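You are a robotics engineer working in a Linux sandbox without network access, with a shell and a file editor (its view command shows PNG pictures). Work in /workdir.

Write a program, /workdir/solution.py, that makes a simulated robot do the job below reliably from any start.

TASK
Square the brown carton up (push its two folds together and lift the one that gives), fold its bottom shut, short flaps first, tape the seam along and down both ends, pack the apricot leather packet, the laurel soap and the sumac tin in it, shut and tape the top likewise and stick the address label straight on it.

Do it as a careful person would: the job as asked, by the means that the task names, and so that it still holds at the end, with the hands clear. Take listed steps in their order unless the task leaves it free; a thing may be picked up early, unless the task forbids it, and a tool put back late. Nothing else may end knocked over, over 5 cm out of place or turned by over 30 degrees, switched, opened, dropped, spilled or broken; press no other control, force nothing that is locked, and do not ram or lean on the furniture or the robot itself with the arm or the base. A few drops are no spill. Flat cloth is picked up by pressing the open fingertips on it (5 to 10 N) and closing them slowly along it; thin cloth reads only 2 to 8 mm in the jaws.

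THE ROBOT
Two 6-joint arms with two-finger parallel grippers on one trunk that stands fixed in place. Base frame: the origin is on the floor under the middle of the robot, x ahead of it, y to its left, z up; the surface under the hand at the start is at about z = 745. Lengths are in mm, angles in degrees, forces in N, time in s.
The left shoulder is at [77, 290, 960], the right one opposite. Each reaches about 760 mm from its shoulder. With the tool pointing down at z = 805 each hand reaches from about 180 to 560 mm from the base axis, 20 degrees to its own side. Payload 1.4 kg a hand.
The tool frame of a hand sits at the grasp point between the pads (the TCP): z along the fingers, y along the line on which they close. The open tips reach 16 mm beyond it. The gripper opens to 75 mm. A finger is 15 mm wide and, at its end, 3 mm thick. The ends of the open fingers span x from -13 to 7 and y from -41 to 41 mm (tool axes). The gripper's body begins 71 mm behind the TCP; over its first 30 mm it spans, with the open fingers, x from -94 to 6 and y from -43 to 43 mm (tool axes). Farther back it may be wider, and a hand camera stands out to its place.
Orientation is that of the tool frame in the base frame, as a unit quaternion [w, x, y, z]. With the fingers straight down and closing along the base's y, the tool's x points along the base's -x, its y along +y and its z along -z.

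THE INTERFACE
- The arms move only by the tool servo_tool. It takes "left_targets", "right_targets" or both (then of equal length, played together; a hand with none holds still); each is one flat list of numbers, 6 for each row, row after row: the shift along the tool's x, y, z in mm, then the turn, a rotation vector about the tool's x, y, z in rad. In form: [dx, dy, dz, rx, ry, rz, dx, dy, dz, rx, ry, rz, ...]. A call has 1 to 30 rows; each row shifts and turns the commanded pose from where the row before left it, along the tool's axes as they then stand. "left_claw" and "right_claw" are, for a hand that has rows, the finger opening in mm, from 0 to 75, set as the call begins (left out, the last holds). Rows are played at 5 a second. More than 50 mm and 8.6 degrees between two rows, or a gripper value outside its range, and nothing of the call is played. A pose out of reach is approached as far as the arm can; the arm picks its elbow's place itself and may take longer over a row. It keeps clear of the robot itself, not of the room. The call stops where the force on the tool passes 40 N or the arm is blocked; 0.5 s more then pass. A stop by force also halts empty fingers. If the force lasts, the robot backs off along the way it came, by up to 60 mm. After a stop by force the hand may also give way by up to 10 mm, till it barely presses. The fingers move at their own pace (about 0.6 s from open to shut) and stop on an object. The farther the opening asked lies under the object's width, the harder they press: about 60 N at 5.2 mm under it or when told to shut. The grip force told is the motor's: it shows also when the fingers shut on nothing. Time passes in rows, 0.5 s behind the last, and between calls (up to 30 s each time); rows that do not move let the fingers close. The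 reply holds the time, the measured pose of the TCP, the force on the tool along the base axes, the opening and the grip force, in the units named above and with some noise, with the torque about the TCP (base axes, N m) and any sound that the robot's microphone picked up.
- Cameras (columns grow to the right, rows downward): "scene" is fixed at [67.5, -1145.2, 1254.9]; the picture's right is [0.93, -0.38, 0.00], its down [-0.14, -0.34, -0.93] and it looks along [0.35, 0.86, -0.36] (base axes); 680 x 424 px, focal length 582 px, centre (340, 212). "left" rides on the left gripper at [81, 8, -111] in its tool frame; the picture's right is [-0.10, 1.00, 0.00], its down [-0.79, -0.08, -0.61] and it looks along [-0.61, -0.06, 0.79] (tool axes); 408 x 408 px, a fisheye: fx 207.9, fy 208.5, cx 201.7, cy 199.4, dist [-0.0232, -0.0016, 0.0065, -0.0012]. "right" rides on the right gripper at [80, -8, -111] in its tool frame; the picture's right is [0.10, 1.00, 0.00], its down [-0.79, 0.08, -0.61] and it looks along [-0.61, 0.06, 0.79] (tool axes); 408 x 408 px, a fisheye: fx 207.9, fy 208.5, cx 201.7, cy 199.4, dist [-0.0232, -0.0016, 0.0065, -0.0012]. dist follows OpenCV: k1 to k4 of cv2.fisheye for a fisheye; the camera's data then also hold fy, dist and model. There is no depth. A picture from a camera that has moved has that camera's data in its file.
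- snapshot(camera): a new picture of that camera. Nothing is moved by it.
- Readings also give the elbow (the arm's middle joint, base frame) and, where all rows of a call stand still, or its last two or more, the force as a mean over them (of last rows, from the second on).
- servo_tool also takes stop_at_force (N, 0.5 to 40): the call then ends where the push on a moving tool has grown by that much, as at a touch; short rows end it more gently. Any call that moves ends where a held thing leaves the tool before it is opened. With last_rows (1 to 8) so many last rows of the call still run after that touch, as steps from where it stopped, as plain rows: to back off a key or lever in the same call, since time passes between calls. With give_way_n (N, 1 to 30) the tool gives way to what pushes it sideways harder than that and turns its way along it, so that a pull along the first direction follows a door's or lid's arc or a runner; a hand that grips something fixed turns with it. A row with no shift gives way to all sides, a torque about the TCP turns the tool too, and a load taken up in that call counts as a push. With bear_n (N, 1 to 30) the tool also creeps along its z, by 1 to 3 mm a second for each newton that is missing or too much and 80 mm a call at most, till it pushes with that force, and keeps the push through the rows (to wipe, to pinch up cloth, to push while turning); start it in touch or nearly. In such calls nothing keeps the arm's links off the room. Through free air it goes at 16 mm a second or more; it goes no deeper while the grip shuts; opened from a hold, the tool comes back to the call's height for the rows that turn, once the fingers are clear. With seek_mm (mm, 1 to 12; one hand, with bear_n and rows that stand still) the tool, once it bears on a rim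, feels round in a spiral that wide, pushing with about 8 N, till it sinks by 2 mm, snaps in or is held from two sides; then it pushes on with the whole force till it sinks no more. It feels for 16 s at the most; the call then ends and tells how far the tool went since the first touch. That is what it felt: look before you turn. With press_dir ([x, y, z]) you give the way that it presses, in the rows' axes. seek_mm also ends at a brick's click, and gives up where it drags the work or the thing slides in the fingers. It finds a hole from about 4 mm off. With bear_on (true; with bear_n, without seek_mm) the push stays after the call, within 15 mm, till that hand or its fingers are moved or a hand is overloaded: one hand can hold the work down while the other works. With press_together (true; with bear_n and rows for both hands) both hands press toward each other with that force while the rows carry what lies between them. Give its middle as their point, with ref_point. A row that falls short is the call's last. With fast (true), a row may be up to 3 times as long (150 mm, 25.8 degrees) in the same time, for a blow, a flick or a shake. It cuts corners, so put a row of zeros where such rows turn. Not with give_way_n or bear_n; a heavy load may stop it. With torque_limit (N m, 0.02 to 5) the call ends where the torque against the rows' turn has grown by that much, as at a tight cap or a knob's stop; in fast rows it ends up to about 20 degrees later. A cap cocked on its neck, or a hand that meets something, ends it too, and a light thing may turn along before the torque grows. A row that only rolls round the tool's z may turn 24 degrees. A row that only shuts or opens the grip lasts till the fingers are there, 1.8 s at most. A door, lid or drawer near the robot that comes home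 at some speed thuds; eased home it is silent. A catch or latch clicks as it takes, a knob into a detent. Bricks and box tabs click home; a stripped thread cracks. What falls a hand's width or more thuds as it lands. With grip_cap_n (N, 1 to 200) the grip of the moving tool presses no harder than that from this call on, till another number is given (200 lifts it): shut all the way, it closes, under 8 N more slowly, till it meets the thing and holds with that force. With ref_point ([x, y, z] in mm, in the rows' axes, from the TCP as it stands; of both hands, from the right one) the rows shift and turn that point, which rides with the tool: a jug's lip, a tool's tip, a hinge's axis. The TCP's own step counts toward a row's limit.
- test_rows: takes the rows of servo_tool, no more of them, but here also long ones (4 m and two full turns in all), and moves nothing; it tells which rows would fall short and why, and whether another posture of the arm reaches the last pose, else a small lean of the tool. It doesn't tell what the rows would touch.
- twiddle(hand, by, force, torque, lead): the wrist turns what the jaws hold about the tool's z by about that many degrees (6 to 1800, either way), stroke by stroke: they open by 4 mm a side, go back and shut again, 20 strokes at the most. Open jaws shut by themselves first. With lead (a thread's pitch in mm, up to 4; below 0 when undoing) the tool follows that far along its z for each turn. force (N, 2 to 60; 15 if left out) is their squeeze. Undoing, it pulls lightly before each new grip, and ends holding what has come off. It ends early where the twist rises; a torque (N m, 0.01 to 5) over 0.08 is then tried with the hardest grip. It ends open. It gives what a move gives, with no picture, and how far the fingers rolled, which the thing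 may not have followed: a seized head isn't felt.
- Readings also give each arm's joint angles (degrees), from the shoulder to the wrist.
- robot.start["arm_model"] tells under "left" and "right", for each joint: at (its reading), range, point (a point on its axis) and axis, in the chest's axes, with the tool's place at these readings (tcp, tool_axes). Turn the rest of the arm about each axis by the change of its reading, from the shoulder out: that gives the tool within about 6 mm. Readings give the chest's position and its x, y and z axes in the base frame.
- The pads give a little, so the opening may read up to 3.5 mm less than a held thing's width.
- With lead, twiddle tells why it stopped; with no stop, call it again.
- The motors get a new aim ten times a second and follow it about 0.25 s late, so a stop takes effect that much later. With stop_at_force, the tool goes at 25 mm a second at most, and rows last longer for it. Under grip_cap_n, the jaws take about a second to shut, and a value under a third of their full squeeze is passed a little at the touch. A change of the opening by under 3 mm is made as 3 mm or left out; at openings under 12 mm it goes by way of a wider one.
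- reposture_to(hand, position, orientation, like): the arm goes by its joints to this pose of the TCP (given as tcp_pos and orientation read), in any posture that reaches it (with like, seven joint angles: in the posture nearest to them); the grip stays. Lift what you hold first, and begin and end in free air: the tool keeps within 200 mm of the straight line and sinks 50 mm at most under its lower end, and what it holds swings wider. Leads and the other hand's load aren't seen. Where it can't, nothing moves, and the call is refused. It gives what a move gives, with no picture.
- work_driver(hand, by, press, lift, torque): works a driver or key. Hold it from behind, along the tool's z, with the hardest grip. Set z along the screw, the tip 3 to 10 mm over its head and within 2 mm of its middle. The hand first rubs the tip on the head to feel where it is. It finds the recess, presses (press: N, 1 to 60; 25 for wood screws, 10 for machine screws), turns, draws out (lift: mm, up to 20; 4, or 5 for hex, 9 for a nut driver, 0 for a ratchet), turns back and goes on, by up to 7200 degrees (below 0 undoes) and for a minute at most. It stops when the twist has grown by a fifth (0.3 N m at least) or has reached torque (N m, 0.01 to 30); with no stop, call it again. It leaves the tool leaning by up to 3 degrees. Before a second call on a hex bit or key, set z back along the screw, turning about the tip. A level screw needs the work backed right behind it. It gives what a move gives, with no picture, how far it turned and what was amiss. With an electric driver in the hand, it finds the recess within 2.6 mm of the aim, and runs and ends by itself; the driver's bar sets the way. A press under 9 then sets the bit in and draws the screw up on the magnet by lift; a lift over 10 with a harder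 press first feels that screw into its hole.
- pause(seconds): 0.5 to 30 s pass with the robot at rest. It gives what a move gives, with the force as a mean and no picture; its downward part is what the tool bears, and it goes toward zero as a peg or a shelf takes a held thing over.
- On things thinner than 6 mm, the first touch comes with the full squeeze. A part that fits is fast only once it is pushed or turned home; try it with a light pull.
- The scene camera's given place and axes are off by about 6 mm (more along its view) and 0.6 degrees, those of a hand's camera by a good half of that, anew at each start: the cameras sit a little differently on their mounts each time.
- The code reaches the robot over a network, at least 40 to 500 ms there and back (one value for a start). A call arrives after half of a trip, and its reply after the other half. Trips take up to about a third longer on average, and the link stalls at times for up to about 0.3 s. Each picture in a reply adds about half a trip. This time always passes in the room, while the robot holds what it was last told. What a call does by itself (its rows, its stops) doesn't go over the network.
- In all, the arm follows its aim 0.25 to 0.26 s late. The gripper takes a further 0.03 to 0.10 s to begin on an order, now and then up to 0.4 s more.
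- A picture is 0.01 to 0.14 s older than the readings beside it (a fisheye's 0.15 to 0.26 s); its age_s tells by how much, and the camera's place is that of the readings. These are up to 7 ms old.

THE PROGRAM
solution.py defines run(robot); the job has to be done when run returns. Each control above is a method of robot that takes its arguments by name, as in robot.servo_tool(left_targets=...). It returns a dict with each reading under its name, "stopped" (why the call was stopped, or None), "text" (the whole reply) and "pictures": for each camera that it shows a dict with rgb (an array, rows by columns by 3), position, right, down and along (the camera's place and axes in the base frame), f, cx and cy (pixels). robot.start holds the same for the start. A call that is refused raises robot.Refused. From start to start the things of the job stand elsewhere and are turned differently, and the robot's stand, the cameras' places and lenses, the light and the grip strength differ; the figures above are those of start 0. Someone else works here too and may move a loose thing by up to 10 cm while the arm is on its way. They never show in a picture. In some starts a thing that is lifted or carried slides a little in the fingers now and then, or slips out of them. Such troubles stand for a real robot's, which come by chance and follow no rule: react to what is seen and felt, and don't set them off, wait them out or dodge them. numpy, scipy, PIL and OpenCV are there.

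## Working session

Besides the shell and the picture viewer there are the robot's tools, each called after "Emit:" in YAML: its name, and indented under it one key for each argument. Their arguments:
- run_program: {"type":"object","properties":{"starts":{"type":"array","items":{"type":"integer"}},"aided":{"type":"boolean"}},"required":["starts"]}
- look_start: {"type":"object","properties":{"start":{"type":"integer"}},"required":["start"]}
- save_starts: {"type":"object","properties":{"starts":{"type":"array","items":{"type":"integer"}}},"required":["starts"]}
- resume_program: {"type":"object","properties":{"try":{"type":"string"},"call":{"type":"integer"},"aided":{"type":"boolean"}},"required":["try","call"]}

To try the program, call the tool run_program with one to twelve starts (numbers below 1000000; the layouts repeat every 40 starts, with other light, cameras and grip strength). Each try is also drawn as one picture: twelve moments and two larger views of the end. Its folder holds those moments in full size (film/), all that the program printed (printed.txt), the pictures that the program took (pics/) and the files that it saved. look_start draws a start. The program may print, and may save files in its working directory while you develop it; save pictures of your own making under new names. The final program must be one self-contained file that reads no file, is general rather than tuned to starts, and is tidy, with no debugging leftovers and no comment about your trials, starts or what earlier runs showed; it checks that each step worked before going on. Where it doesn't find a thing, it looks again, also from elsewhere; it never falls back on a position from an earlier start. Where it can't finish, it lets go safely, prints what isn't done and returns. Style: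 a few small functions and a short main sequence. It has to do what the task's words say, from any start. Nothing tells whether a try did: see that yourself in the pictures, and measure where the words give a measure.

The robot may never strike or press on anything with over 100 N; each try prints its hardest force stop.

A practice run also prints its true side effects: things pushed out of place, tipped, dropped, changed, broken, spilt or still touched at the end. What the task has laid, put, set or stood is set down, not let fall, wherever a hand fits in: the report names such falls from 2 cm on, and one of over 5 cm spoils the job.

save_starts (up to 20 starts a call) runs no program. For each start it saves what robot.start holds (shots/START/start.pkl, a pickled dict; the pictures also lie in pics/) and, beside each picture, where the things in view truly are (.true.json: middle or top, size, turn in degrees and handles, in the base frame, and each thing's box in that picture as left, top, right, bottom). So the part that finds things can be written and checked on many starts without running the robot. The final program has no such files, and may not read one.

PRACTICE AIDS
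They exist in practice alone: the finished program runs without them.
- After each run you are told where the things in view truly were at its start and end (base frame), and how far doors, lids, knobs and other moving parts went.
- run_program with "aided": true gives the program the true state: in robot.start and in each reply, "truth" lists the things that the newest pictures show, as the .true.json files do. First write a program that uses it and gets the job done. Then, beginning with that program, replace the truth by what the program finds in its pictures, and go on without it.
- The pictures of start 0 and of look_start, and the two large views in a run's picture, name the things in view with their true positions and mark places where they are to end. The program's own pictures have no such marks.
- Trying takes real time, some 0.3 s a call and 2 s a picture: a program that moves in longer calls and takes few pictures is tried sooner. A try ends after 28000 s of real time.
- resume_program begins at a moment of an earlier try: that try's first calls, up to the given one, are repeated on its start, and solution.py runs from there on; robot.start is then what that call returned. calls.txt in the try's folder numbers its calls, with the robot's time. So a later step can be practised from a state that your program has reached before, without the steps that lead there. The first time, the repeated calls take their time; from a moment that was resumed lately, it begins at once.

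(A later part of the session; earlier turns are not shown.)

```bash
cd /workdir; cat src/a_core.py
```

```text
"""Erects a flat carton, tapes its bottom, packs it, tapes its top and labels it."""
import itertools
import re

import cv2
import numpy as np
from scipy.optimize import least_squares
from scipy.spatial.transform import Rotation

SIDES = ("left", "right")
TABLE = 745.0
UP = np.array([0.0, 0.0, 1.0])
DOWN = np.diag([-1.0, 1.0, -1.0])
REST = [-12, 5, 95, 62, 90, 0]


class Trouble(Exception):
    """A step did not work and could not be put right."""


# ---------------------------------------------------------------- geometry

def unit(v):
    v = np.asarray(v, float)
    return v / np.linalg.norm(v)


def turn(axis, degrees):
    return cv2.Rodrigues(unit(axis) * np.radians(degrees))[0]


def rx(degrees):
    return turn([1, 0, 0], degrees)


def ry(degrees):
    return turn([0, 1, 0], degrees)


def rz(degrees):
    return turn([0, 0, 1], degrees)


def pose(p=(0, 0, 0), R=np.eye(3)):
    T = np.eye(4)
    T[:3, :3], T[:3, 3] = R, p
    return T


def inv(T):
    return pose(-T[:3, :3].T @ T[:3, 3], T[:3, :3].T)


def at(T, points):
    return np.asarray(points, float) @ T[:3, :3].T + T[:3, 3]


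def shifted(T, by):
    return pose(T[:3, 3] + by, T[:3, :3])


def rotvec(R):
    return Rotation.from_matrix(R).as_rotvec()


def nudged(T, x):
    """T turned by x[:3] (degrees) and shifted by x[3:], both in its own axes."""
    return T @ pose(x[3:6], cv2.Rodrigues(np.radians(x[:3]))[0])


def blend(A, B, s):
    spin = cv2.Rodrigues(s * rotvec(A[:3, :3].T @ B[:3, :3]))[0]
    return pose(A[:3, 3] + s * (B[:3, 3] - A[:3, 3]), A[:3, :3] @ spin)


def gap(A, B):
    """Distance (mm) and angle (degrees) between two poses."""
    return np.linalg.norm(A[:3, 3] - B[:3, 3]), np.degrees(np.linalg.norm(rotvec(A[:3, :3].T @ B[:3, :3])))


def axes(z, x):
    """The rotation with this z axis, and its x axis as near to x as can be."""
    z = unit(z)
    x = unit(np.asarray(x, float) - z * np.dot(z, x))
    return np.column_stack([x, np.cross(z, x), z])


def heading(v):
    return np.degrees(np.arctan2(v[1], v[0]))


def wrap(degrees, period=360):
    return (degrees + period / 2) % period - period / 2


def block(T, *size):
    """An obstacle: the pose of its middle and its half sizes."""
    return T, np.array(size) / 2


def hand(bearing, tilt, roll=0):
    """A hand that points down, is rolled, and is then tilted to point toward the bearing."""
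    return rz(bearing) @ ry(-tilt) @ rz(roll) @ DOWN


def tip(p, R, x=-1.0, y=0.0):
    """The pose of a hand whose fingertips are at p."""
    return pose(np.asarray(p, float) - R @ [x, y, 16], R)


def back(T, distance):
    return T @ pose([0, 0, -distance])


def other(side):
    return SIDES[side == "left"]


# ---------------------------------------------------------------- arms

class Arm:
    """Kinematics of one arm, with the difference between its motors and its links."""

    JOINTS = [0, 1, 3, 4, 5, 6]
    FLEX = np.array([0, 0.055, 0.055, 0.27, 0.44, 0])  # degrees per N m
    PLAY = np.array([0, 0, 0, 0.09, 0.08, 0])
    LAG = np.array([0.12, 0.04, 0.02, 0.02, 0.04, 0.05])  # of the links behind the motors
    GIVE = np.degrees(1 / np.array([80, 80, 80, 10, 10, 10]))  # of the motors, in degrees per N m
    DRAG = np.array([0.12, 0.4, 0.25, 0.25, 0.25, 0.18])  # by how many degrees friction holds each joint back
    FINGER = [(-1, 0, 10, 6), (-6, 1, -4, 10), (-10, 2, -22, 13), (-30, 3, -24, 11), (-15, 8, -46, 18),
              (-50, 4, -46, 15)]

    def __init__(self, start, side):
        model = start["arm_model"][side]
        self.side = side
        self.zero, self.range, self.point, self.axis = (
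            np.array(model[key], float)[self.JOINTS] for key in ("at", "range", "point", "axis"))
        self.axis /= np.linalg.norm(self.axis, axis=1, keepdims=True)
        self.twist = np.zeros((6, 4, 4))
        self.twist[:, :3, :3] = np.cross(np.eye(3), self.axis[:, None])
        self.twist[:, :3, 3] = np.cross(self.point, self.axis)
        self.tool = pose(model["tcp"], axes(model["tool_axes"][2], model["tool_axes"][0]))
        self.chest = pose(start["chest position"], axes(start["chest axes"][2], start["chest axes"][0]))
        self.offset = np.zeros(6)
        self.mount = np.zeros(6)
        self.rise = 0.0
        self.tint = np.zeros(3)
        self.carry()
        self.reread(start)

    def carry(self, weight=0.0, centre=(0, 0, 0), contact=(0, 0, 0), load=()):
        """Tells what the hand holds: its weight, and in the tool's axes its centre, pushing point and spheres."""
        self.weight, self.centre, self.contact, self.load = weight, centre, contact, list(load)

    def chain(self, q):
        """The tool's pose, and a point and the direction of every joint's axis; q may hold many postures."""
        angles = np.radians(q - self.zero)[..., None, None]
        links = np.eye(4) + np.sin(angles) * self.twist + (1 - np.cos(angles)) * (self.twist @ self.twist)
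        frames = [self.chest @ links[..., 0, :, :]]
        for i in range(1, 6):
            frames.append(frames[-1] @ links[..., i, :, :])
        frames = np.stack(frames, -3)
        points = (frames[..., :3, :3] @ self.point[..., None])[..., 0] + frames[..., :3, 3]
        return frames[..., 5, :, :] @ self.tool, points, (frames[..., :3, :3] @ self.axis[..., None])[..., 0]

    def balls(self, q):
        """Centres and radii of spheres that cover the hand, what it holds and the arm."""
        F, p, dirs = self.chain(np.atleast_2d(q))
        hand = [(81, 8 if self.side == "left" else -8, -111, 23), (20, 0, -118, 10), (45, 0, -116, 10)]
        hand += [(-44, 0, z, 32) for z in (-100, -130, -166)]
        hand += [(x, y, -72, 24) for x in (-18, -45, -73) for y in (-21, 21)]
        hand += [(x, k * (self.width / 2 + y), z, r) for k in (-1, 1) for x, y, z, r in self.FINGER]
        hand = np.array(hand + self.load)
        centres = [hand[:, :3] @ F[:, :3, :3].transpose(0, 2, 1) + F[:, None, :3, 3], p[:, 4:5] + 10 * dirs[:, 4:5],
                   np.linspace(p[:, 3], p[:, 2], 7, axis=1), np.linspace(p[:, 2], p[:, 1], 6, axis=1)[:, :4]]
        return np.concatenate(centres, 1), np.r_[hand[:, 3], 36, 38, [35] * 6, [43] * 4]

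    def fk(self, q):
        return self.chain(q)[0]

    def limits(self):
        return (self.range + self.offset[:, None] + [2.5, -2.5]).T

    def ik(self, T, q):
        """Joint angles for the pose, starting from q, and by how much they miss it."""
        low, high = self.limits()
        for _ in range(40):
            F, points, dirs = self.chain(q)
            miss = np.r_[T[:3, 3] - F[:3, 3], 200 * cv2.Rodrigues(T[:3, :3] @ F[:3, :3].T)[0].ravel()]
            if np.linalg.norm(miss) < 0.1:
                break
            J = np.vstack([np.cross(dirs, F[:3, 3] - points).T, 200 * dirs.T])
            step = np.degrees(np.linalg.solve(J.T @ J + 20 * np.eye(6), J.T @ miss))
            q, before = np.clip(q + step * min(1, 25 / np.abs(step).max()), low, high), q
            if np.abs(q - before).max() < 0.003:
                break
        return q, np.linalg.norm(miss)

    def sag(self, q):
        """How far the links bend under their own weight, in degrees at each joint."""
        F, p, dirs = self.chain(q)
        centres = np.array([(p[1] + p[2]) / 2, (p[2] + p[3]) / 2, p[4], p[5], at(F, [-44, 0, -100])])
        weights = np.outer([1.5, 1.0, 0.45, 0.4, 0.6], -9.81e-3 * UP)
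        torque = np.array([np.cross(centres[max(j - 1, 0):] - p[j], weights[max(j - 1, 0):]).sum(0) @ dirs[j]
                           for j in range(6)])
        return self.FLEX * torque + self.PLAY * np.tanh(torque / 0.08)

    def read(self, reply):
        w, x, y, z = reply[self.side + "_orientation"]
        self.told = pose(reply[self.side + "_tcp_pos"] + self.rise * UP, Rotation.from_quat([x, y, z, w]).as_matrix())
        self.motors = np.array(reply[self.side + "_joint angles"], float)[self.JOINTS]
        self.force = np.array(reply.get(self.side + "_mean force", reply[self.side + "_wrist_force"]), float)
        self.width = reply[self.side + "_grip_width"]

    def reread(self, reply):
        """Takes the measured pose as the commanded one, as the robot does after a stop."""
        self.read(reply)
        self.sent, self.aim, self.push, self.sense = self.told, self.motors, np.zeros(3), np.zeros(6)
        self.rebase()

    def lift(self, by):
        """Raises the frame in which true poses are told."""
        self.rise += by
        self.chest, self.told, self.sent = (shifted(T, by * UP) for T in (self.chest, self.told, self.sent))
        self.rebase()

    def rebase(self):
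        self.q = self.links() + self.offset
        self.goal = self.true()

    def strain(self):
        """The torque that each motor gives beyond the arm's own weight and friction."""
        return (self.aim - self.motors - self.sense * self.DRAG) / self.GIVE

    def links(self):
        return self.motors + self.sag(self.motors) - self.FLEX * self.strain() - self.LAG * self.sense

    def true(self):
        """Where the tool really is."""
        return self.fk(self.links() + self.offset) @ inv(self.fk(self.motors)) @ self.told

    def felt(self):
        """The force that the hand exerts, from how far its motors lag."""
        F, points, dirs = self.chain(self.links() + self.offset)
        torque = self.strain() - np.cross(dirs, at(F, self.centre) - points) @ (self.weight * UP) / 1000
        trust = self.GIVE / self.DRAG
        levers = np.cross(dirs, at(F, self.contact) - points) / 1000
        return np.linalg.lstsq(levers * trust[:, None], torque * trust, rcond=None)[0]

    def bearing(self, p):
        """The direction in which a place lies from this arm's shoulder."""
        return heading(np.asarray(p)[:2] - self.point[0, :2])

    def aim_for(self, row):
        """The motors' aim for a row: the links' angles, the tool's push and the way each joint is turning."""
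        q, push, sense = np.split(row, [6, 9])
        F, points, dirs = self.chain(q)
        torque = sum(np.cross(dirs, at(F, point) - points) @ force / 1000
                     for point, force in ((self.contact, push), (self.centre, self.weight * UP)))
        return q - self.offset - self.sag(q) + torque * (self.GIVE + self.FLEX) + sense * (self.DRAG + self.LAG)

    def order(self, row):
        return self.fk(self.aim_for(row))

    def row(self):
        return np.r_[self.q, self.push, self.sense]


class Robot:
    """Moves the hands through true poses."""

    def __init__(self, robot):
        self.robot = robot
        self.arm = {side: Arm(robot.start, side) for side in SIDES}
        self.reply = robot.start
        self.known = {}
        self.heard = ""
        self.room = {"table": [block(pose([600, 0, TABLE - 100]), 1000, 2000, 200)],
                     "trunk": [block(pose([0, 0, 785]), 330, 1000, 200)]}

    def spaces(self, points, without=()):
        """The distance of each point from the nearest thing in the room."""
        T, half = map(np.array, zip(*[b for name, parts in self.room.items() if name not in without for b in parts]))
        out = np.abs((points.reshape(-1, 3) - T[:, None, :3, 3]) @ T[:, :3, :3]) - half[:, None]
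        apart = np.linalg.norm(np.maximum(out, 0), axis=-1) + np.minimum(out.max(-1), 0)
        return apart.min(0).reshape(points.shape[:-1])

    def apart(self, side, q):
        """For each posture, the least room between this arm and the other."""
        (centres, radii), arm = self.arm[side].balls(q), self.arm[other(side)]
        others, widths = arm.balls(arm.q)
        return (np.linalg.norm(centres[:, :, None] - others[0], axis=-1) - radii[:, None] - widths).min((1, 2)) - 10

    def clearance(self, side, q, without=()):
        """For each posture, the least room between this arm and the things or the other arm."""
        centres, radii = self.arm[side].balls(q)
        room = (self.spaces(centres, without) - radii).min(1)
        return room if other(side) in without else np.minimum(room, self.apart(side, q))

    def ease(self, side, poses, without=()):
        """How well the hand gets through the poses: its least room in mm, less where joints near their limits."""
        arm = self.arm[side]
        try:
            rows = [self.posture(side, poses[0])]
        except Trouble:
            return -999
        for T in poses[1:]:
            q, miss = arm.ik(T, rows[-1])
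            if miss > 3:
                return -999
            rows.append(q)
        low, high = arm.limits()
        return min(self.clearance(side, np.array(rows), without).min(), 3 * np.minimum(rows - low, high - rows).min())

    def choose(self, side, ways, without=(), enough=20, least=0):
        """The first of the ways (lists of poses) that has room enough, else the one with the most."""
        best = (least, None)
        for way in ways:
            best = max(best, (self.ease(side, way, without), way), key=lambda pair: pair[0])
            if best[0] >= enough:
                break
        if best[1] is None:
            raise Trouble(f"the {side} hand has no room to work")
        return best[1]

    def route(self, side, end, margin=22):
        """Postures that lead the arm to the end posture, clear of everything."""
        arm, rng = self.arm[side], np.random.default_rng(0)
        s = np.linspace(0, 1, 41)
        ends = self.clearance(side, np.array([arm.q, end])) - 1
        need = np.minimum(margin, np.minimum(ends[0] + 60 * s, ends[1] + 60 * (1 - s)))
        waves = np.sin(np.outer(s, [1, 2, 3]) * np.pi)
        best, bends, (low, high) = (np.inf, None, None), np.zeros((3, 6)), arm.limits()
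        low[2] = min(30, arm.q[2], end[2])
        spare = np.minimum(3 * waves[:, :1], 1) * (3 + arm.weight * np.array([0, 0, 0, 2, 2, 1]))
        for n in range(1500):
            trial = bends + min(n, 1) * rng.normal(0, rng.choice([2, 6, 16]), (3, 6)) / [[1], [2], [3]]
            way = np.clip(np.linspace(arm.q, end, 41) + waves @ trial, low + spare, high - spare)
            lack = np.maximum(need - self.clearance(side, way), 0)
            cost = lack.sum() + 0.3 * np.linalg.norm(np.diff(way, axis=0), axis=1).sum()
            if cost < best[0]:
                best, bends = (cost, lack.max(), way), trial
            if best[1] < 1 or best[1] < 5 and n > 200:
                break
        if best[1] > margin / 2:
            raise Trouble(f"the {side} hand finds no free way to {arm.fk(end)[:3, 3].round()}")
        count = int(np.abs(np.diff(best[2], axis=0)).max() * 40 / 7) + 2
        return [np.array([np.interp(t, s, joint) for joint in best[2].T]) for t in np.linspace(0, 1, count)[1:]]

    def go(self, side, to, claw=None, hold=0):
        """Brings one hand through free air to a pose or a posture."""
        if claw is not None and abs(claw - self.arm[side].width) > 3:
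            self.grip(side, claw, 3)
        for _ in range(3):
            way = self.route(side, self.posture(side, to) if np.ndim(to) == 2 else np.array(to, float))
            if self.play({side: way + way[-1:] * hold}, {}):
                return
        raise Trouble(f"the {side} hand was stopped on its way")

    def meet(self, left, right, claws=(None, None)):
        """Brings both hands to their poses, one after the other; the right one makes way first if it has to."""
        if self.apart("left", self.posture("left", left))[0] < 30:
            self.go("right", REST)
        self.go("left", left, claws[0])
        self.go("right", right, claws[1])

    def move(self, left=None, right=None, speed=150, spin=38, hold=0, **options):
        """Moves along straight lines through the poses; tells whether it got to the end."""
        ways = {s: w if isinstance(w, list) else [w] for s, w in zip(SIDES, (left, right)) if w is not None}
        now = {s: self.arm[s].goal for s in ways}
        rows = {s: [] for s in ways}
        for i in range(max(map(len, ways.values()))):
            to = {s: w[min(i, len(w) - 1)] for s, w in ways.items()}
            n = int(np.ceil(max(5 * max(np.divide(gap(now[s], to[s]), (speed, spin))) for s in ways) - 0.01)) or 1
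            for s in ways:
                rows[s] += [blend(now[s], to[s], (k + 1) / n) for k in range(n)]
            now = to
        return self.play({s: self.solve(s, r + r[-1:] * hold) for s, r in rows.items()}, options)

    def solve(self, side, poses):
        arm, rows = self.arm[side], []
        q = arm.q
        for T in poses:
            q, miss = arm.ik(T, q)
            if miss > 12:
                raise Trouble(f"the {side} hand cannot reach {T[:3, 3].round()}")
            rows.append(q)
        return rows

    def swing(self, left=None, right=None, hold=0, **options):
        """Moves through free air by the joints, to poses or to joint angles."""
        ends = {s: self.posture(s, w) if np.ndim(w) == 2 else np.array(w, float)
                for s, w in zip(SIDES, (left, right)) if w is not None}
        n = int(max(np.abs(q - self.arm[s].q).max() for s, q in ends.items()) / 8) + 1
        return self.play({s: list(np.linspace(self.arm[s].q, q, n + 1)[1:]) + [q] * hold for s, q in ends.items()},
                         options)

    def posture(self, side, T):
        arm = self.arm[side]
        for seed in (arm.q, *([20, 10, 90, 50, 90, roll] for roll in (0.0, 90.0, -90.0))):
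            q, miss = arm.ik(T, np.array(seed))
            if miss < 3:
                return q
        raise Trouble(f"the {side} hand cannot reach {T[:3, 3].round()}")

    def play(self, rows, options):
        """Sends rows of joint angles, split into steps and calls that the servo accepts."""
        steps = {s: [] for s in rows}
        last = {s: (self.arm[s].row(), self.arm[s].sent) for s in rows}
        for s, angles in rows.items():
            arm = self.arm[s]
            pushes = np.linspace(arm.push, options.pop(s + "_push", arm.push), len(angles) + 1)
            senses = [arm.sense]
            for step in np.diff([arm.q, *angles], axis=0):
                senses.append(np.clip(senses[-1] + step / 0.12, -1, 1))
            rows[s] = np.hstack([angles, pushes[1:], senses[1:]])
        for row in zip(*rows.values()):
            ends = {s: (r, self.arm[s].order(r)) for s, r in zip(rows, row)}
            n = int(max(max(np.divide(gap(last[s][1], ends[s][1]), (46, 8))) for s in rows)) + 1
            for s in rows:
                between = np.linspace(last[s][0], ends[s][0], n + 1)[1:-1]
                steps[s] += [(r, self.arm[s].order(r)) for r in between] + [ends[s]]
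            last = ends
        count = len(next(iter(steps.values())))
        return all(self.send({s: steps[s][first:first + 30] for s in rows}, options) for first in range(0, count, 30))

    def send(self, steps, options):
        call = dict(options)
        for side, part in steps.items():
            poses = [self.arm[side].sent] + [T for _, T in part]
            call[side + "_targets"] = [float(v) for A, B in zip(poses, poses[1:]) for D in [inv(A) @ B]
                                       for v in (*D[:3, 3], *rotvec(D[:3, :3]))]
        self.reply = reply = self.robot.servo_tool(**call)
        self.heard += " ".join(re.findall(r"heard:.*", reply["text"]))
        short = re.findall(r"(\w+) hand out of reach[^\n]*?\(row (\d+):[^\n]*?short by ([\d.]+) mm", reply["text"])
        for side, arm in self.arm.items():
            arm.read(reply)
            if reply["stopped"]:
                arm.reread(reply)
            elif side in steps:
                k = int(short[0][1]) - 1 if short else len(steps[side]) - 1
                before = steps[side][k - 1] if k else (arm.row(), arm.sent)
                row, T = steps[side][k]
                lost = sum(float(mm) for hand, _, mm in short if hand == side) / (gap(before[1], T)[0] + 1e-6)
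                row, arm.sent = row + min(lost, 1) * (before[0] - row), blend(T, before[1], min(lost, 1))
                arm.q, arm.push, arm.sense = np.split(row, [6, 9])
                arm.goal, arm.aim = arm.fk(arm.q), arm.aim_for(row)
        return not (reply["stopped"] or short)

    def grip(self, side, width, rows=4, **options):
        self.move(**{side: self.arm[side].goal, side + "_claw": float(width)}, hold=rows - 1, **options)
        return self.arm[side].width

    def settle(self, side, T, within=1.5):
        """Moves to the pose in free air and makes up for the joints' friction."""
        arm = self.arm[side]
        self.move(**{side: T})
        for _ in range(2):
            off, tilt = gap(arm.true(), T)
            if off > within or tilt > 1:
                self.move(**{side: arm.goal @ inv(arm.true()) @ T})

    def look(self, name):
        picture = self.robot.snapshot(camera=name)["pictures"][name]
        return View(picture, self.arm.get(name), self.arm.values())


# ---------------------------------------------------------------- cameras

class View:
    """A picture with its camera; a hand's camera follows the arm's calibration."""

    def __init__(self, picture, arm, arms):
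        self.rgb = np.ascontiguousarray(picture["rgb"])
        self.f = np.array([picture["f"], picture.get("fy", picture["f"])])
        self.c = np.array([picture["cx"], picture["cy"]])
        self.k = np.r_[picture["dist"][::-1], 1] if picture.get("model") == "fisheye" else None
        self.T = pose(picture["position"], axes(picture["along"], picture["right"]))
        self.arm, self.balls = arm, [a.balls(a.links() + a.offset) for a in arms if a is not arm]
        self.covered = []
        if arm:
            self.q, self.opening = arm.links(), arm.width
            self.on_tool = inv(arm.fk(arm.motors)) @ shifted(self.T, arm.rise * UP)
            self.place()

    def place(self):
        self.hand = self.arm.fk(self.q + self.arm.offset)
        self.T = nudged(self.hand @ self.on_tool, self.arm.mount)

    def pixels(self, points):
        X = (np.asarray(points, float) - self.T[:3, 3]) @ self.T[:3, :3]
        if self.k is None:
            return X[..., :2] / np.maximum(X[..., 2:], 1e-3) * self.f + self.c
        r = np.linalg.norm(X[..., :2], axis=-1, keepdims=True) + 1e-9
        angle = np.minimum(np.arctan2(r, X[..., 2:]), 1.5)
        return X[..., :2] / r * angle * np.polyval(self.k, angle ** 2) * self.f + self.c

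    def bearings(self, uv):
        """Unit rays in the camera's own axes."""
        m = (np.asarray(uv, float) - self.c) / self.f
        r = np.linalg.norm(m, axis=-1, keepdims=True) + 1e-9
        angle = np.arctan(r) if self.k is None else r
        for _ in range(0 if self.k is None else 5):
            angle = r / np.polyval(self.k, angle ** 2)
        return np.concatenate([m / r * np.sin(angle), np.cos(angle)], -1)

    def on_level(self, uv, z):
        ray = self.bearings(uv) @ self.T[:3, :3].T
        return self.T[:3, 3] + ray * (z - self.T[2, 3]) / np.minimum(ray[..., 2:], -1e-3)

    def clear(self):
        """1 where the picture shows the room rather than the hand or the lens's rim."""
        mask = cv2.fillPoly(np.ones(self.rgb.shape[:2], np.uint8), self.covered, 0)
        for centres, radii in self.balls:
            far = np.linalg.norm(centres[0] - self.T[:3, 3], axis=1)
            for uv, r in zip(self.pixels(centres[0]), 1.1 * self.f[0] * radii / far):
                cv2.circle(mask, np.clip(uv, -999, 1999).astype(int).tolist(), int(r) + 1, 0, -1)
        if self.arm:
            rows, cols = np.indices(mask.shape)
            mask[np.hypot(cols - self.c[0], rows - self.c[1]) > 212] = 0
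            y = self.opening / 2
            parts = [[(x, s * w, z) for x, z, thick in ((9, 18, 6), (-15, 18, 6), (10, -66, 34), (-96, -66, 30))
                      for w in (y - 3, y + thick)] for s in (-1, 1)]
            parts.append([(x, w, z) for x in (12, -96) for w in (-48, 48) for z in (-60, -100)])
            parts.append([(x, w, z) for x in (-6, -80) for w in (-34, 34) for z in (-90, -200)])
            for corners in map(np.array, parts):
                cloud = np.linspace(corners[:, None], corners[None], 5).reshape(-1, 3)
                cv2.fillConvexPoly(mask, cv2.convexHull(self.pixels(at(self.hand, cloud)).astype(np.int32)), 0)
        return mask


# ---------------------------------------------------------------- calibration

def matched_rays(views):
    """Features seen in two views: the views' indices and the ray in each."""
    sift, found = cv2.SIFT_create(contrastThreshold=0.012, enable_precise_upscale=True), []
    for view in views:
        mask = cv2.erode(view.clear(), np.ones((9, 9), np.uint8))
        keys, d = sift.detectAndCompute(cv2.cvtColor(view.rgb, cv2.COLOR_RGB2GRAY), mask)
        small = np.array([key.size < 9 for key in keys])
        found.append((view.bearings([key.pt for key in keys])[small], np.sqrt(d / d.sum(1, keepdims=True))[small]))
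    out = []
    for i, (a, da) in enumerate(found):
        for j, (b, db) in enumerate(found[:i]):
            dist = np.sqrt(np.maximum(2 - 2 * da @ db.T, 0))
            k, two = dist.argmin(1), np.partition(dist, 1, axis=1)[:, :2]
            normal = np.cross(unit(views[j].T[:3, 3] - views[i].T[:3, 3]), a @ views[i].T[:3, :3].T)
            good = (two[:, 0] < 0.75 * two[:, 1]) & (dist.argmin(0)[k] == np.arange(len(k)))
            good &= np.abs((normal * (b[k] @ views[j].T[:3, :3].T)).sum(1)) < 0.25
            out += [(i, j, a[m], b[k[m]]) for m in np.flatnonzero(good)]
    return [np.array(column) for column in zip(*out)]


def calibrate(arms, views):
    """Fits the joints' offsets and the cameras' mounts so that the views agree with each other."""
    i, j, a, b = matched_rays(views)
    spread = np.tile([0.6, 0.3, 0.4, 1.5, 1.5, 4, 0.3, 0.3, 0.3, 3, 3, 6], 2)

    def misfit(x):
        for arm, values in zip(arms, (x * spread).reshape(2, 2, 6)):
            arm.offset, arm.mount = values
        for view in views:
            view.place()
        T = np.array([view.T for view in views])
        ra, rb = np.einsum("nij,nj->ni", T[i, :3, :3], a), np.einsum("nij,nj->ni", T[j, :3, :3], b)
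        na, nb = (np.cross(T[j, :3, 3] - T[i, :3, 3], r) for r in (ra, rb))
        return 208 * (na * rb).sum(1) / np.sqrt((na ** 2).sum(1) + (nb ** 2).sum(1))

    x = np.zeros(24)
    for scale in (12, 6, 3, 2, 1, 1, 0.6, 0.6, 0.6):
        r = misfit(x)
        J = np.column_stack([(misfit(x + 1e-3 * e) - r) / 1e-3 for e in np.eye(24)])
        step = np.zeros(24)
        for _ in range(6):
            w = 1 / (1 + ((r + J @ step) / scale) ** 2) / (3 * scale) ** 2
            step = -np.linalg.solve(J.T * w @ J + np.eye(24), J.T * w @ r + x)
        x += step
    agreeing = np.count_nonzero(np.abs(misfit(x)) < 1)
    for arm in arms:
        arm.rebase()
    return agreeing
```

```bash
cd /workdir; cat src/c_vision.py src/d_survey.py src/e_carton.py
```

```text
# ---------------------------------------------------------------- finding things

def shades(view):
    """Redness, yellowness and brightness of each pixel, against the table's."""
    logs = np.log(cv2.GaussianBlur(view.rgb, (0, 0), 0.6).astype(np.float32) + 8)
    return (logs @ [[1, 0, 1 / 3], [-1, 1, 1 / 3], [0, -1, 1 / 3]] - view.arm.tint).astype(np.float32)


def plan_view(views, z, xs, ys):
    """The shades of the level z as seen from above: at each place the median of the five steepest views."""
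    grid = np.dstack([*np.meshgrid(xs, ys, indexing="ij"), np.full((len(xs), len(ys)), z)])
    layers, slants = [], []
    for view in views:
        uv, ray = view.pixels(grid).astype(np.float32), view.T[:3, 3] - grid
        seen = cv2.remap(view.clear(), uv, None, cv2.INTER_NEAREST) > 0
        layers.append(np.where(seen[..., None], cv2.remap(shades(view), uv, None, cv2.INTER_LINEAR), np.inf))
        slants.append(np.where(seen, np.hypot(ray[..., 0], ray[..., 1]) / ray[..., 2], np.inf))
    layers = np.sort(np.take_along_axis(np.array(layers), np.argsort(slants, axis=0)[:5, ..., None], 0), axis=0)
    middle = np.isfinite(layers).sum(0, keepdims=True) // 2
    return np.nan_to_num(np.take_along_axis(layers, middle, 0)[0], posinf=-1)


def colours(plan):
    """How well each place of a plan view fits each colour, from 0 to 1."""
    red, yellow, light = np.moveaxis(plan, -1, 0)

    def every(*excess):
        return np.clip(0.5 + 5 * np.min(excess, axis=0), 0, 1)

    return {"red": every(red - 0.35, 0.1 - yellow), "green": every(-0.18 - red, yellow + 0.1),
            "orange": every(red - 0.05, yellow - 0.2), "white": every(light - 0.4, -0.15 - yellow),
            "black": every(-0.1 - red, -0.2 - yellow, 0.05 - light, light + 0.99),
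            "wood": every(red + 0.12, yellow + 0.18),
            "card": every(light / 2 - 1.5 * red + 0.04, 0.55 - light, red + 0.2, 0.2 - np.abs(yellow))}


def spot(views, z, patches, yaws, near=(480, 0), reach=(330, 680)):
    """Where a pattern of patches (colour, weight, x, y, length, width) fits the level z best, and how well."""
    xs, ys = (np.arange(c - r, c + r, 4.0) for c, r in zip(near, reach))
    maps = colours(plan_view(views, z, xs, ys))
    size = int(max(np.hypot(abs(x) + a / 2, abs(y) + (b or a) / 2) for _, _, x, y, a, b in patches) / 4) + 1
    cells = 4.0 * (np.indices((2 * size + 1,) * 2).transpose(1, 2, 0) - size)
    best = (-1, None)
    for yaw in yaws:
        score = 0
        for colour, weight, x, y, a, b in patches:
            off = np.abs(cells @ rz(yaw)[:2, :2] - [x, y])
            inside = (off <= [a / 2, b / 2]).all(-1) if b else np.linalg.norm(off, axis=-1) <= a / 2
            score += weight * cv2.filter2D(maps[colour], -1, inside / inside.sum(), borderType=cv2.BORDER_CONSTANT)
        i, j = np.unravel_index(score.argmax(), score.shape)
        if score[i, j] > best[0]:
            best = score[i, j], pose([xs[i], ys[j], TABLE], rz(yaw))
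    return best


def outline(parts):
    """Points along the edges of blocks and of discs (which have two sizes only), and the edges' directions."""
    points, ways = [], []
    for T, half in parts:
        if len(half) == 2:
            turns = np.linspace(0, 2 * np.pi, int(half[0] * 0.6) + 8, endpoint=False)
            way = np.column_stack([-np.sin(turns), np.cos(turns), 0 * turns])
            local = np.column_stack([half[0] * np.cos(turns), half[0] * np.sin(turns), half[1] + 0 * turns])
        else:
            rows = [(np.roll([s, b, c], k) * half, np.eye(3)[k]) for k in range(3)
                    for s in np.linspace(-1, 1, int(half[k] / 7) + 2)[1:-1]
                    for b in ((-1, 1) if half[k - 2] > 2 else (1,)) for c in ((-1, 1) if half[k - 1] > 2 else (1,))]
            local, way = map(np.array, zip(*rows))
        points.append(at(T, local))
        ways.append(way @ T[:3, :3].T)
    return np.vstack(points), np.vstack(ways)


def visible(view, points, parts):
    """Which points the view shows, with the parts in the way."""
    uv = np.clip(view.pixels(points).round().astype(int), 0, np.array(view.rgb.shape[1::-1]) - 1)
    seen = cv2.erode(view.clear(), np.ones((7, 7), np.uint8), borderValue=0)[uv[:, 1], uv[:, 0]] > 0
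    for T, half in parts:
        half = np.maximum(np.r_[[0.75 * half[0]] * 2, half[1]] if len(half) == 2 else half - 0.7, 0.01)
        eye, ends = at(inv(T), view.T[:3, 3]), at(inv(T), points)
        hits = np.sort((np.array([-half, half])[:, None] - eye) / (ends - eye + 1e-9), axis=0)
        seen &= ~((hits[0].max(1) < hits[1].min(1)) & (hits[0].max(1) < 0.995))
    return seen


def edge_profiles(view, parts, points, ways, spread):
    """For each seen point: the edge strength across its edge, and how the model's numbers move it along that."""
    seen = visible(view, points[0], parts)
    uv = view.pixels(points[:, seen])
    along = view.pixels(points[0, seen] + ways[seen]) - uv[0]
    along /= np.linalg.norm(along, axis=1, keepdims=True) + 1e-9
    across = along[:, ::-1] * [1, -1]
    moves = ((uv[1:] - uv[0]) * across).sum(-1).T * 10
    step = np.maximum(np.linalg.norm(moves * spread, axis=1) / 7, 0.4)[:, None]
    if not seen.any():
        return np.zeros((0, 41)), moves
    line = uv[0, :, None] + (step * np.arange(-21, 22))[..., None] * across[:, None]
    logs = np.log(view.rgb.astype(np.float32) + 25)
    cut = sum(cv2.remap(logs, (line + k * along[:, None]).astype(np.float32), None, cv2.INTER_LINEAR)
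              for k in (-2, -1, 0, 1, 2)) / 5
    change = cut[:, 2:] - cut[:, :-2]
    strength = np.linalg.norm(change - 0.5 * change.mean(-1, keepdims=True), axis=-1)
    return strength / (strength.max(1, keepdims=True) + 0.025), moves / step


def fit(views, model, spread):
    """The numbers, from zero within about their spread, that lay the model on the pictures' edges, and how well."""
    rng, spread = np.random.default_rng(0), np.array(spread, float)
    x = np.zeros(len(spread))
    for scale in (1, 0.5, 0.22, 0.1, 0.04):
        parts = model(x)
        points = np.array([outline(model(x + d))[0] for d in np.vstack([0 * x, 0.1 * np.eye(len(x))])])
        ways = outline(parts)[1]
        profiles, moves = map(np.vstack, zip(*[edge_profiles(v, parts, points, ways, scale * spread) for v in views]))
        if len(profiles) < 8:
            return x, 0.0
        pick = rng.permutation(len(profiles))[:900]
        profiles, moves, rows = profiles[pick], moves[pick], np.arange(len(pick))
        mean, cover = 0 * x, np.diag((1.3 * scale * spread) ** 2)
        for _ in range(10):
            tries = rng.multivariate_normal(mean, cover, 500)
            where = np.clip(20 + tries @ moves.T, 0, 39.99)
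            cell, part = where.astype(int), where % 1
            score = (profiles[rows, cell] * (1 - part) + profiles[rows, cell + 1] * part).mean(1)
            best = np.argsort(0.004 * (((x + tries) / spread) ** 2).sum(1) - score)[:40]
            mean, cover = tries[best].mean(0), 0.8 * np.cov(tries[best].T) + 0.2 * cover
        x = x + mean
    return x, score[best].mean()


def moved(T, x):
    """T shifted by x[0], x[1] and x[3] along its axes and turned by x[2] about its z."""
    return T @ pose([x[0], x[1], x[3]], rz(x[2]))


def locate(views, T, parts, spread=(8, 8, 5, 3)):
    """Refines the pose of a rigid thing that stands level."""
    x, quality = fit(views, lambda x: [(moved(T, x) @ P, half) for P, half in parts], spread)
    return moved(T, x), quality


def lying(x, y, top, *size):
    """A block or a disc (diameter, height) with its top at this height."""
    return block(pose([x, y, top - size[-1] / 2]), *size)


# Each thing has its origin on the table: the level and pattern to spot it by, the turns to try, and its parts.
THINGS = {
    "carton": (8, [("card", 2.6, 75, 0, 370, 262), ("card", -1.6, 75, 0, 430, 322)], range(-135, -44, 4),
               [lying(75, 0, 11, 370, 262, 0), *[lying(40, v, 11, 0, 70, 0) for v in (-95, 95)]]),
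    "soap": (37, [("green", 1.5, 0, 0, 58, 46), ("green", -0.5, 0, 0, 80, 70)], range(0, 180, 10),
             [lying(0, 0, 37, 58, 46, 32)]),
    "tin": (31, [("red", 1.5, 0, 0, 54, 0), ("red", -1.2, 0, 0, 90, 0), ("white", 0.7, 0, 0, 20, 0),
                 ("white", -0.7, 0, 0, 90, 0)], [0], [lying(0, 0, 31, 54, 26)]),
    "packet": (25, [("orange", 1.8, 0, 0, 110, 50), ("orange", -1.5, 0, 0, 140, 80), ("white", 0.6, 0, 0, 44, 22),
                    ("white", -0.6, 0, 0, 140, 80)], range(0, 180, 6), [lying(0, 0, 25, 110, 50, 20)]),
    "label": (80, [("white", 1, 0, 0, 62, 100), ("white", -0.6, 0, 0, 110, 150), ("black", 0.7, 0, 37, 120, 110)],
              range(0, 360, 6), [lying(0, 0, 80, 62, 100, 0), lying(0, 37, 79.5, 120, 110, 75)]),
    "gun": (50, [("red", 0.7, 0, 0, 70, 0), ("orange", 0.6, 0, 0, 104, 0), ("red", 0.5, -122, -27.5, 125, 24)],
            range(0, 360, 5), [lying(0, 0, 59, 72, 2), lying(0, 0, 59, 104, 50), lying(103, -59, 60, 23, 50),
                               lying(-123, -27.5, 49, 125, 22, 34)]),
    "stand": (15, [("white", 1, 25, 0, 50, 340), ("white", -1, -25, 0, 50, 340)], range(-36, 37, 6), []),
}


def find(views, name, **where):
    """Where a thing is, and how sure the colours and the edges are of it."""
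    z, patches, yaws, parts = THINGS[name]
    score, T = spot(views, TABLE + z, patches, yaws, **where)
    T, quality = locate(views, T, parts)
    return T, score, quality


def learn_tint(arm, views):
    plan = plan_view([v for v in views if v.arm is arm], TABLE, np.arange(260, 620, 10), np.arange(-300, 400, 10))
    arm.tint = arm.tint + np.median(plan.reshape(-1, 3), axis=0)


# ---------------------------------------------------------------- looking

ITEMS = ("packet", "soap", "tin")
SURVEY = [[0, 9, 99, 72, 90, 0], [2, 33, 68, 78, 90, 80], [10, 23, 91, 58, 125, 32], [5, 0, 112, 26, 135, 80],
          [20, -3, 117, 14, 105, 11], [-8, 12, 104, 44, 90, -20], [38, 22, 88, 58, 97, 38], [36, 14, 96, 52, 80, -55],
          [25, 8, 98, 42, 50, -80], [10, 22, 84, 73, 90, -95], [14, 3, 119, 46, 52, -12], [30, 30, 72, 66, 112, -20]]


def note(bot, name, T):
    """Remembers where a thing lies and keeps the arms off it."""
    bot.known[name] = T
    parts = [block(P, *(2 * half[[0, 0, 1]] if len(half) == 2 else 2 * half)) for P, half in THINGS[name][3]]
    if name == "gun":
        parts.append(block(pose([65, -25, 34], rz(-40)), 100, 40, 52))
    bot.room[name] = [(T @ P, half) for P, half in parts]


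def peek(bot, side, target, distance=270, rolls=(0, 40, -40, 80, -80)):
    """Takes a picture of a place from as steeply above as the hand can get."""
    def ways():
        for far, tilt, roll in itertools.product((1, 1.25, 1.5), (0, 15, 30, 45), rolls):
            R = hand(bot.arm[side].bearing(target), tilt, roll)
            yield [pose(target - R @ (far * distance * unit([-0.26, 0, 0.96]) + [81, 0, -111]), R)]

    bot.go(side, bot.choose(side, ways(), enough=30, least=15)[0], hold=2)
    return bot.look(side)


def look_round(bot, target, sides=SIDES, distance=330):
    """Takes two pictures of a place with each hand."""
    views = []
    for side in sides:
        if other(side) in sides and bot.apart(side, bot.arm[side].q)[0] < 120:
            bot.go(other(side), REST)
        views += [peek(bot, side, target, distance, rolls) for rolls in ((70, 50), (-70, -50))]
    return views


def survey(bot):
    """Looks over the table from many postures, calibrates the arms on these views and finds the things."""
    views = []
    for k in range(len(SURVEY)):
        bot.swing(left=SURVEY[k - 4], right=SURVEY[k], hold=2)
        views += [bot.look(side) for side in SIDES]
    if calibrate(list(bot.arm.values()), views) < 300:
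        raise Trouble("the cameras' pictures do not agree")
    for arm in bot.arm.values():
        learn_tint(arm, views)
    found = {name: find(views, name)[0] for name in ("carton", "gun", "label", *ITEMS)}
    level = np.median([T[2, 3] for T in found.values()])
    for arm in bot.arm.values():
        arm.lift(TABLE - level)
    for view in views:
        view.place()
    for name, T in found.items():
        note(bot, name, pose([*T[:2, 3], TABLE], T[:3, :3]))
    survey_room(bot, views)


def survey_room(bot, views):
    """Notes the trays, the stand with the instructions and the wall beside the table."""
    bot.room["trays"] = [block(bot.known["gun"] @ pose([-21, 37, 6]), 340, 250, 12),
                         block(bot.known["label"] @ pose([0, -42, 6]), 180, 300, 12)]
    stand = spot(views, TABLE + 15, *THINGS["stand"][1:3], near=(690, 0), reach=(170, 450))[1]
    bot.room["stand"] = [block(stand @ pose([0, 0, 0], ry(12)) @ pose([70, 0, 150]), 160, 440, 330)]
    ys = np.arange(300, 900, 4.0)
    wood = colours(plan_view(views, TABLE, np.arange(280, 700, 8.0), ys))["wood"].mean(0)
    bot.room["wall"] = [block(pose([400, ys[np.cumsum(wood - 0.3).argmax()] + 145, 1000]), 1600, 200, 1200)]


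# ---------------------------------------------------------------- the carton's shape

# The carton's frame lies in its middle: x along the long walls, z toward the end that is worked on.
WALLS = ("far", "near", "left", "right")
BOARD = 3.6
FINGERS = np.array([(x, k * y, z) for z in np.linspace(16, -58, 16) for k in (-1, 1)
                    for thick in [np.interp(z, [-58, -30, -10, 16], [22, 15, 5, 3])]
                    for x, y in ((5, 0), (z - 22, 0), (5, thick), (z - 22, min(thick, 6)), (max(z - 22, -25), thick))])


def wall(B, name, corner=90.0):
    """A frame in the middle of a wall's inner face, with y outward; corner is the angle between the walls."""
    half = B @ pose(R=rz(180 * (name in ("near", "right"))))
    if name in ("left", "right"):
        return half @ pose(rz(corner) @ [75, 0, 0])
    return half @ pose([110, 0, 0], rz(corner - 180))


def flap(B, name, angle, corner=90.0, end=1):
    """A frame on a flap's outer face at its hinge, with y outward and z along the flap; 90 degrees is shut."""
    hinge = 55.5 if name in ("left", "right") else 52
    return wall(B, name, corner) @ pose(R=ry(90 - 90 * end)) @ pose([0, 0, hinge], rx(angle)) @ pose([0, BOARD, 0])


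def panels(B, upper, lower, corner=90.0):
    """The four walls and the eight flaps, at these angles, as blocks."""
    sizes = (150, 150, 220, 220)
    parts = [block(wall(B, name, corner) @ pose([0, BOARD / 2, 0]), size + 4, BOARD, 111 if size > 200 else 104)
             for name, size in zip(WALLS, sizes)]
    return parts + [block(flap(B, name, angle, corner, end) @ pose([0, -BOARD / 2, 37.5]), size - 6, BOARD, 75)
                    for end, angles in ((1, upper), (-1, lower)) for name, size, angle in zip(WALLS, sizes, angles)]


def tube(C, corner):
    """The frame of a carton that lies on its front wall, whose frame is C."""
    return C @ pose([0, 0, BOARD], rx(90)) @ pose(rz(corner) @ [75, 0, 0])


def touching(F, R, radius, along=0.0, finger=0, opening=0.0):
    """The pose in which one finger (or both, when shut) rests on the flap F with its tip this far from the hinge."""
    points = (FINGERS[finger * FINGERS[:, 1] >= 0] - [-1, 0, 16]) @ (F[:3, :3].T @ R).T
    return tip(at(F, [along, -points[points[:, 2] + radius < 77, 1].min(), radius]), R, y=finger * opening / 2)
```

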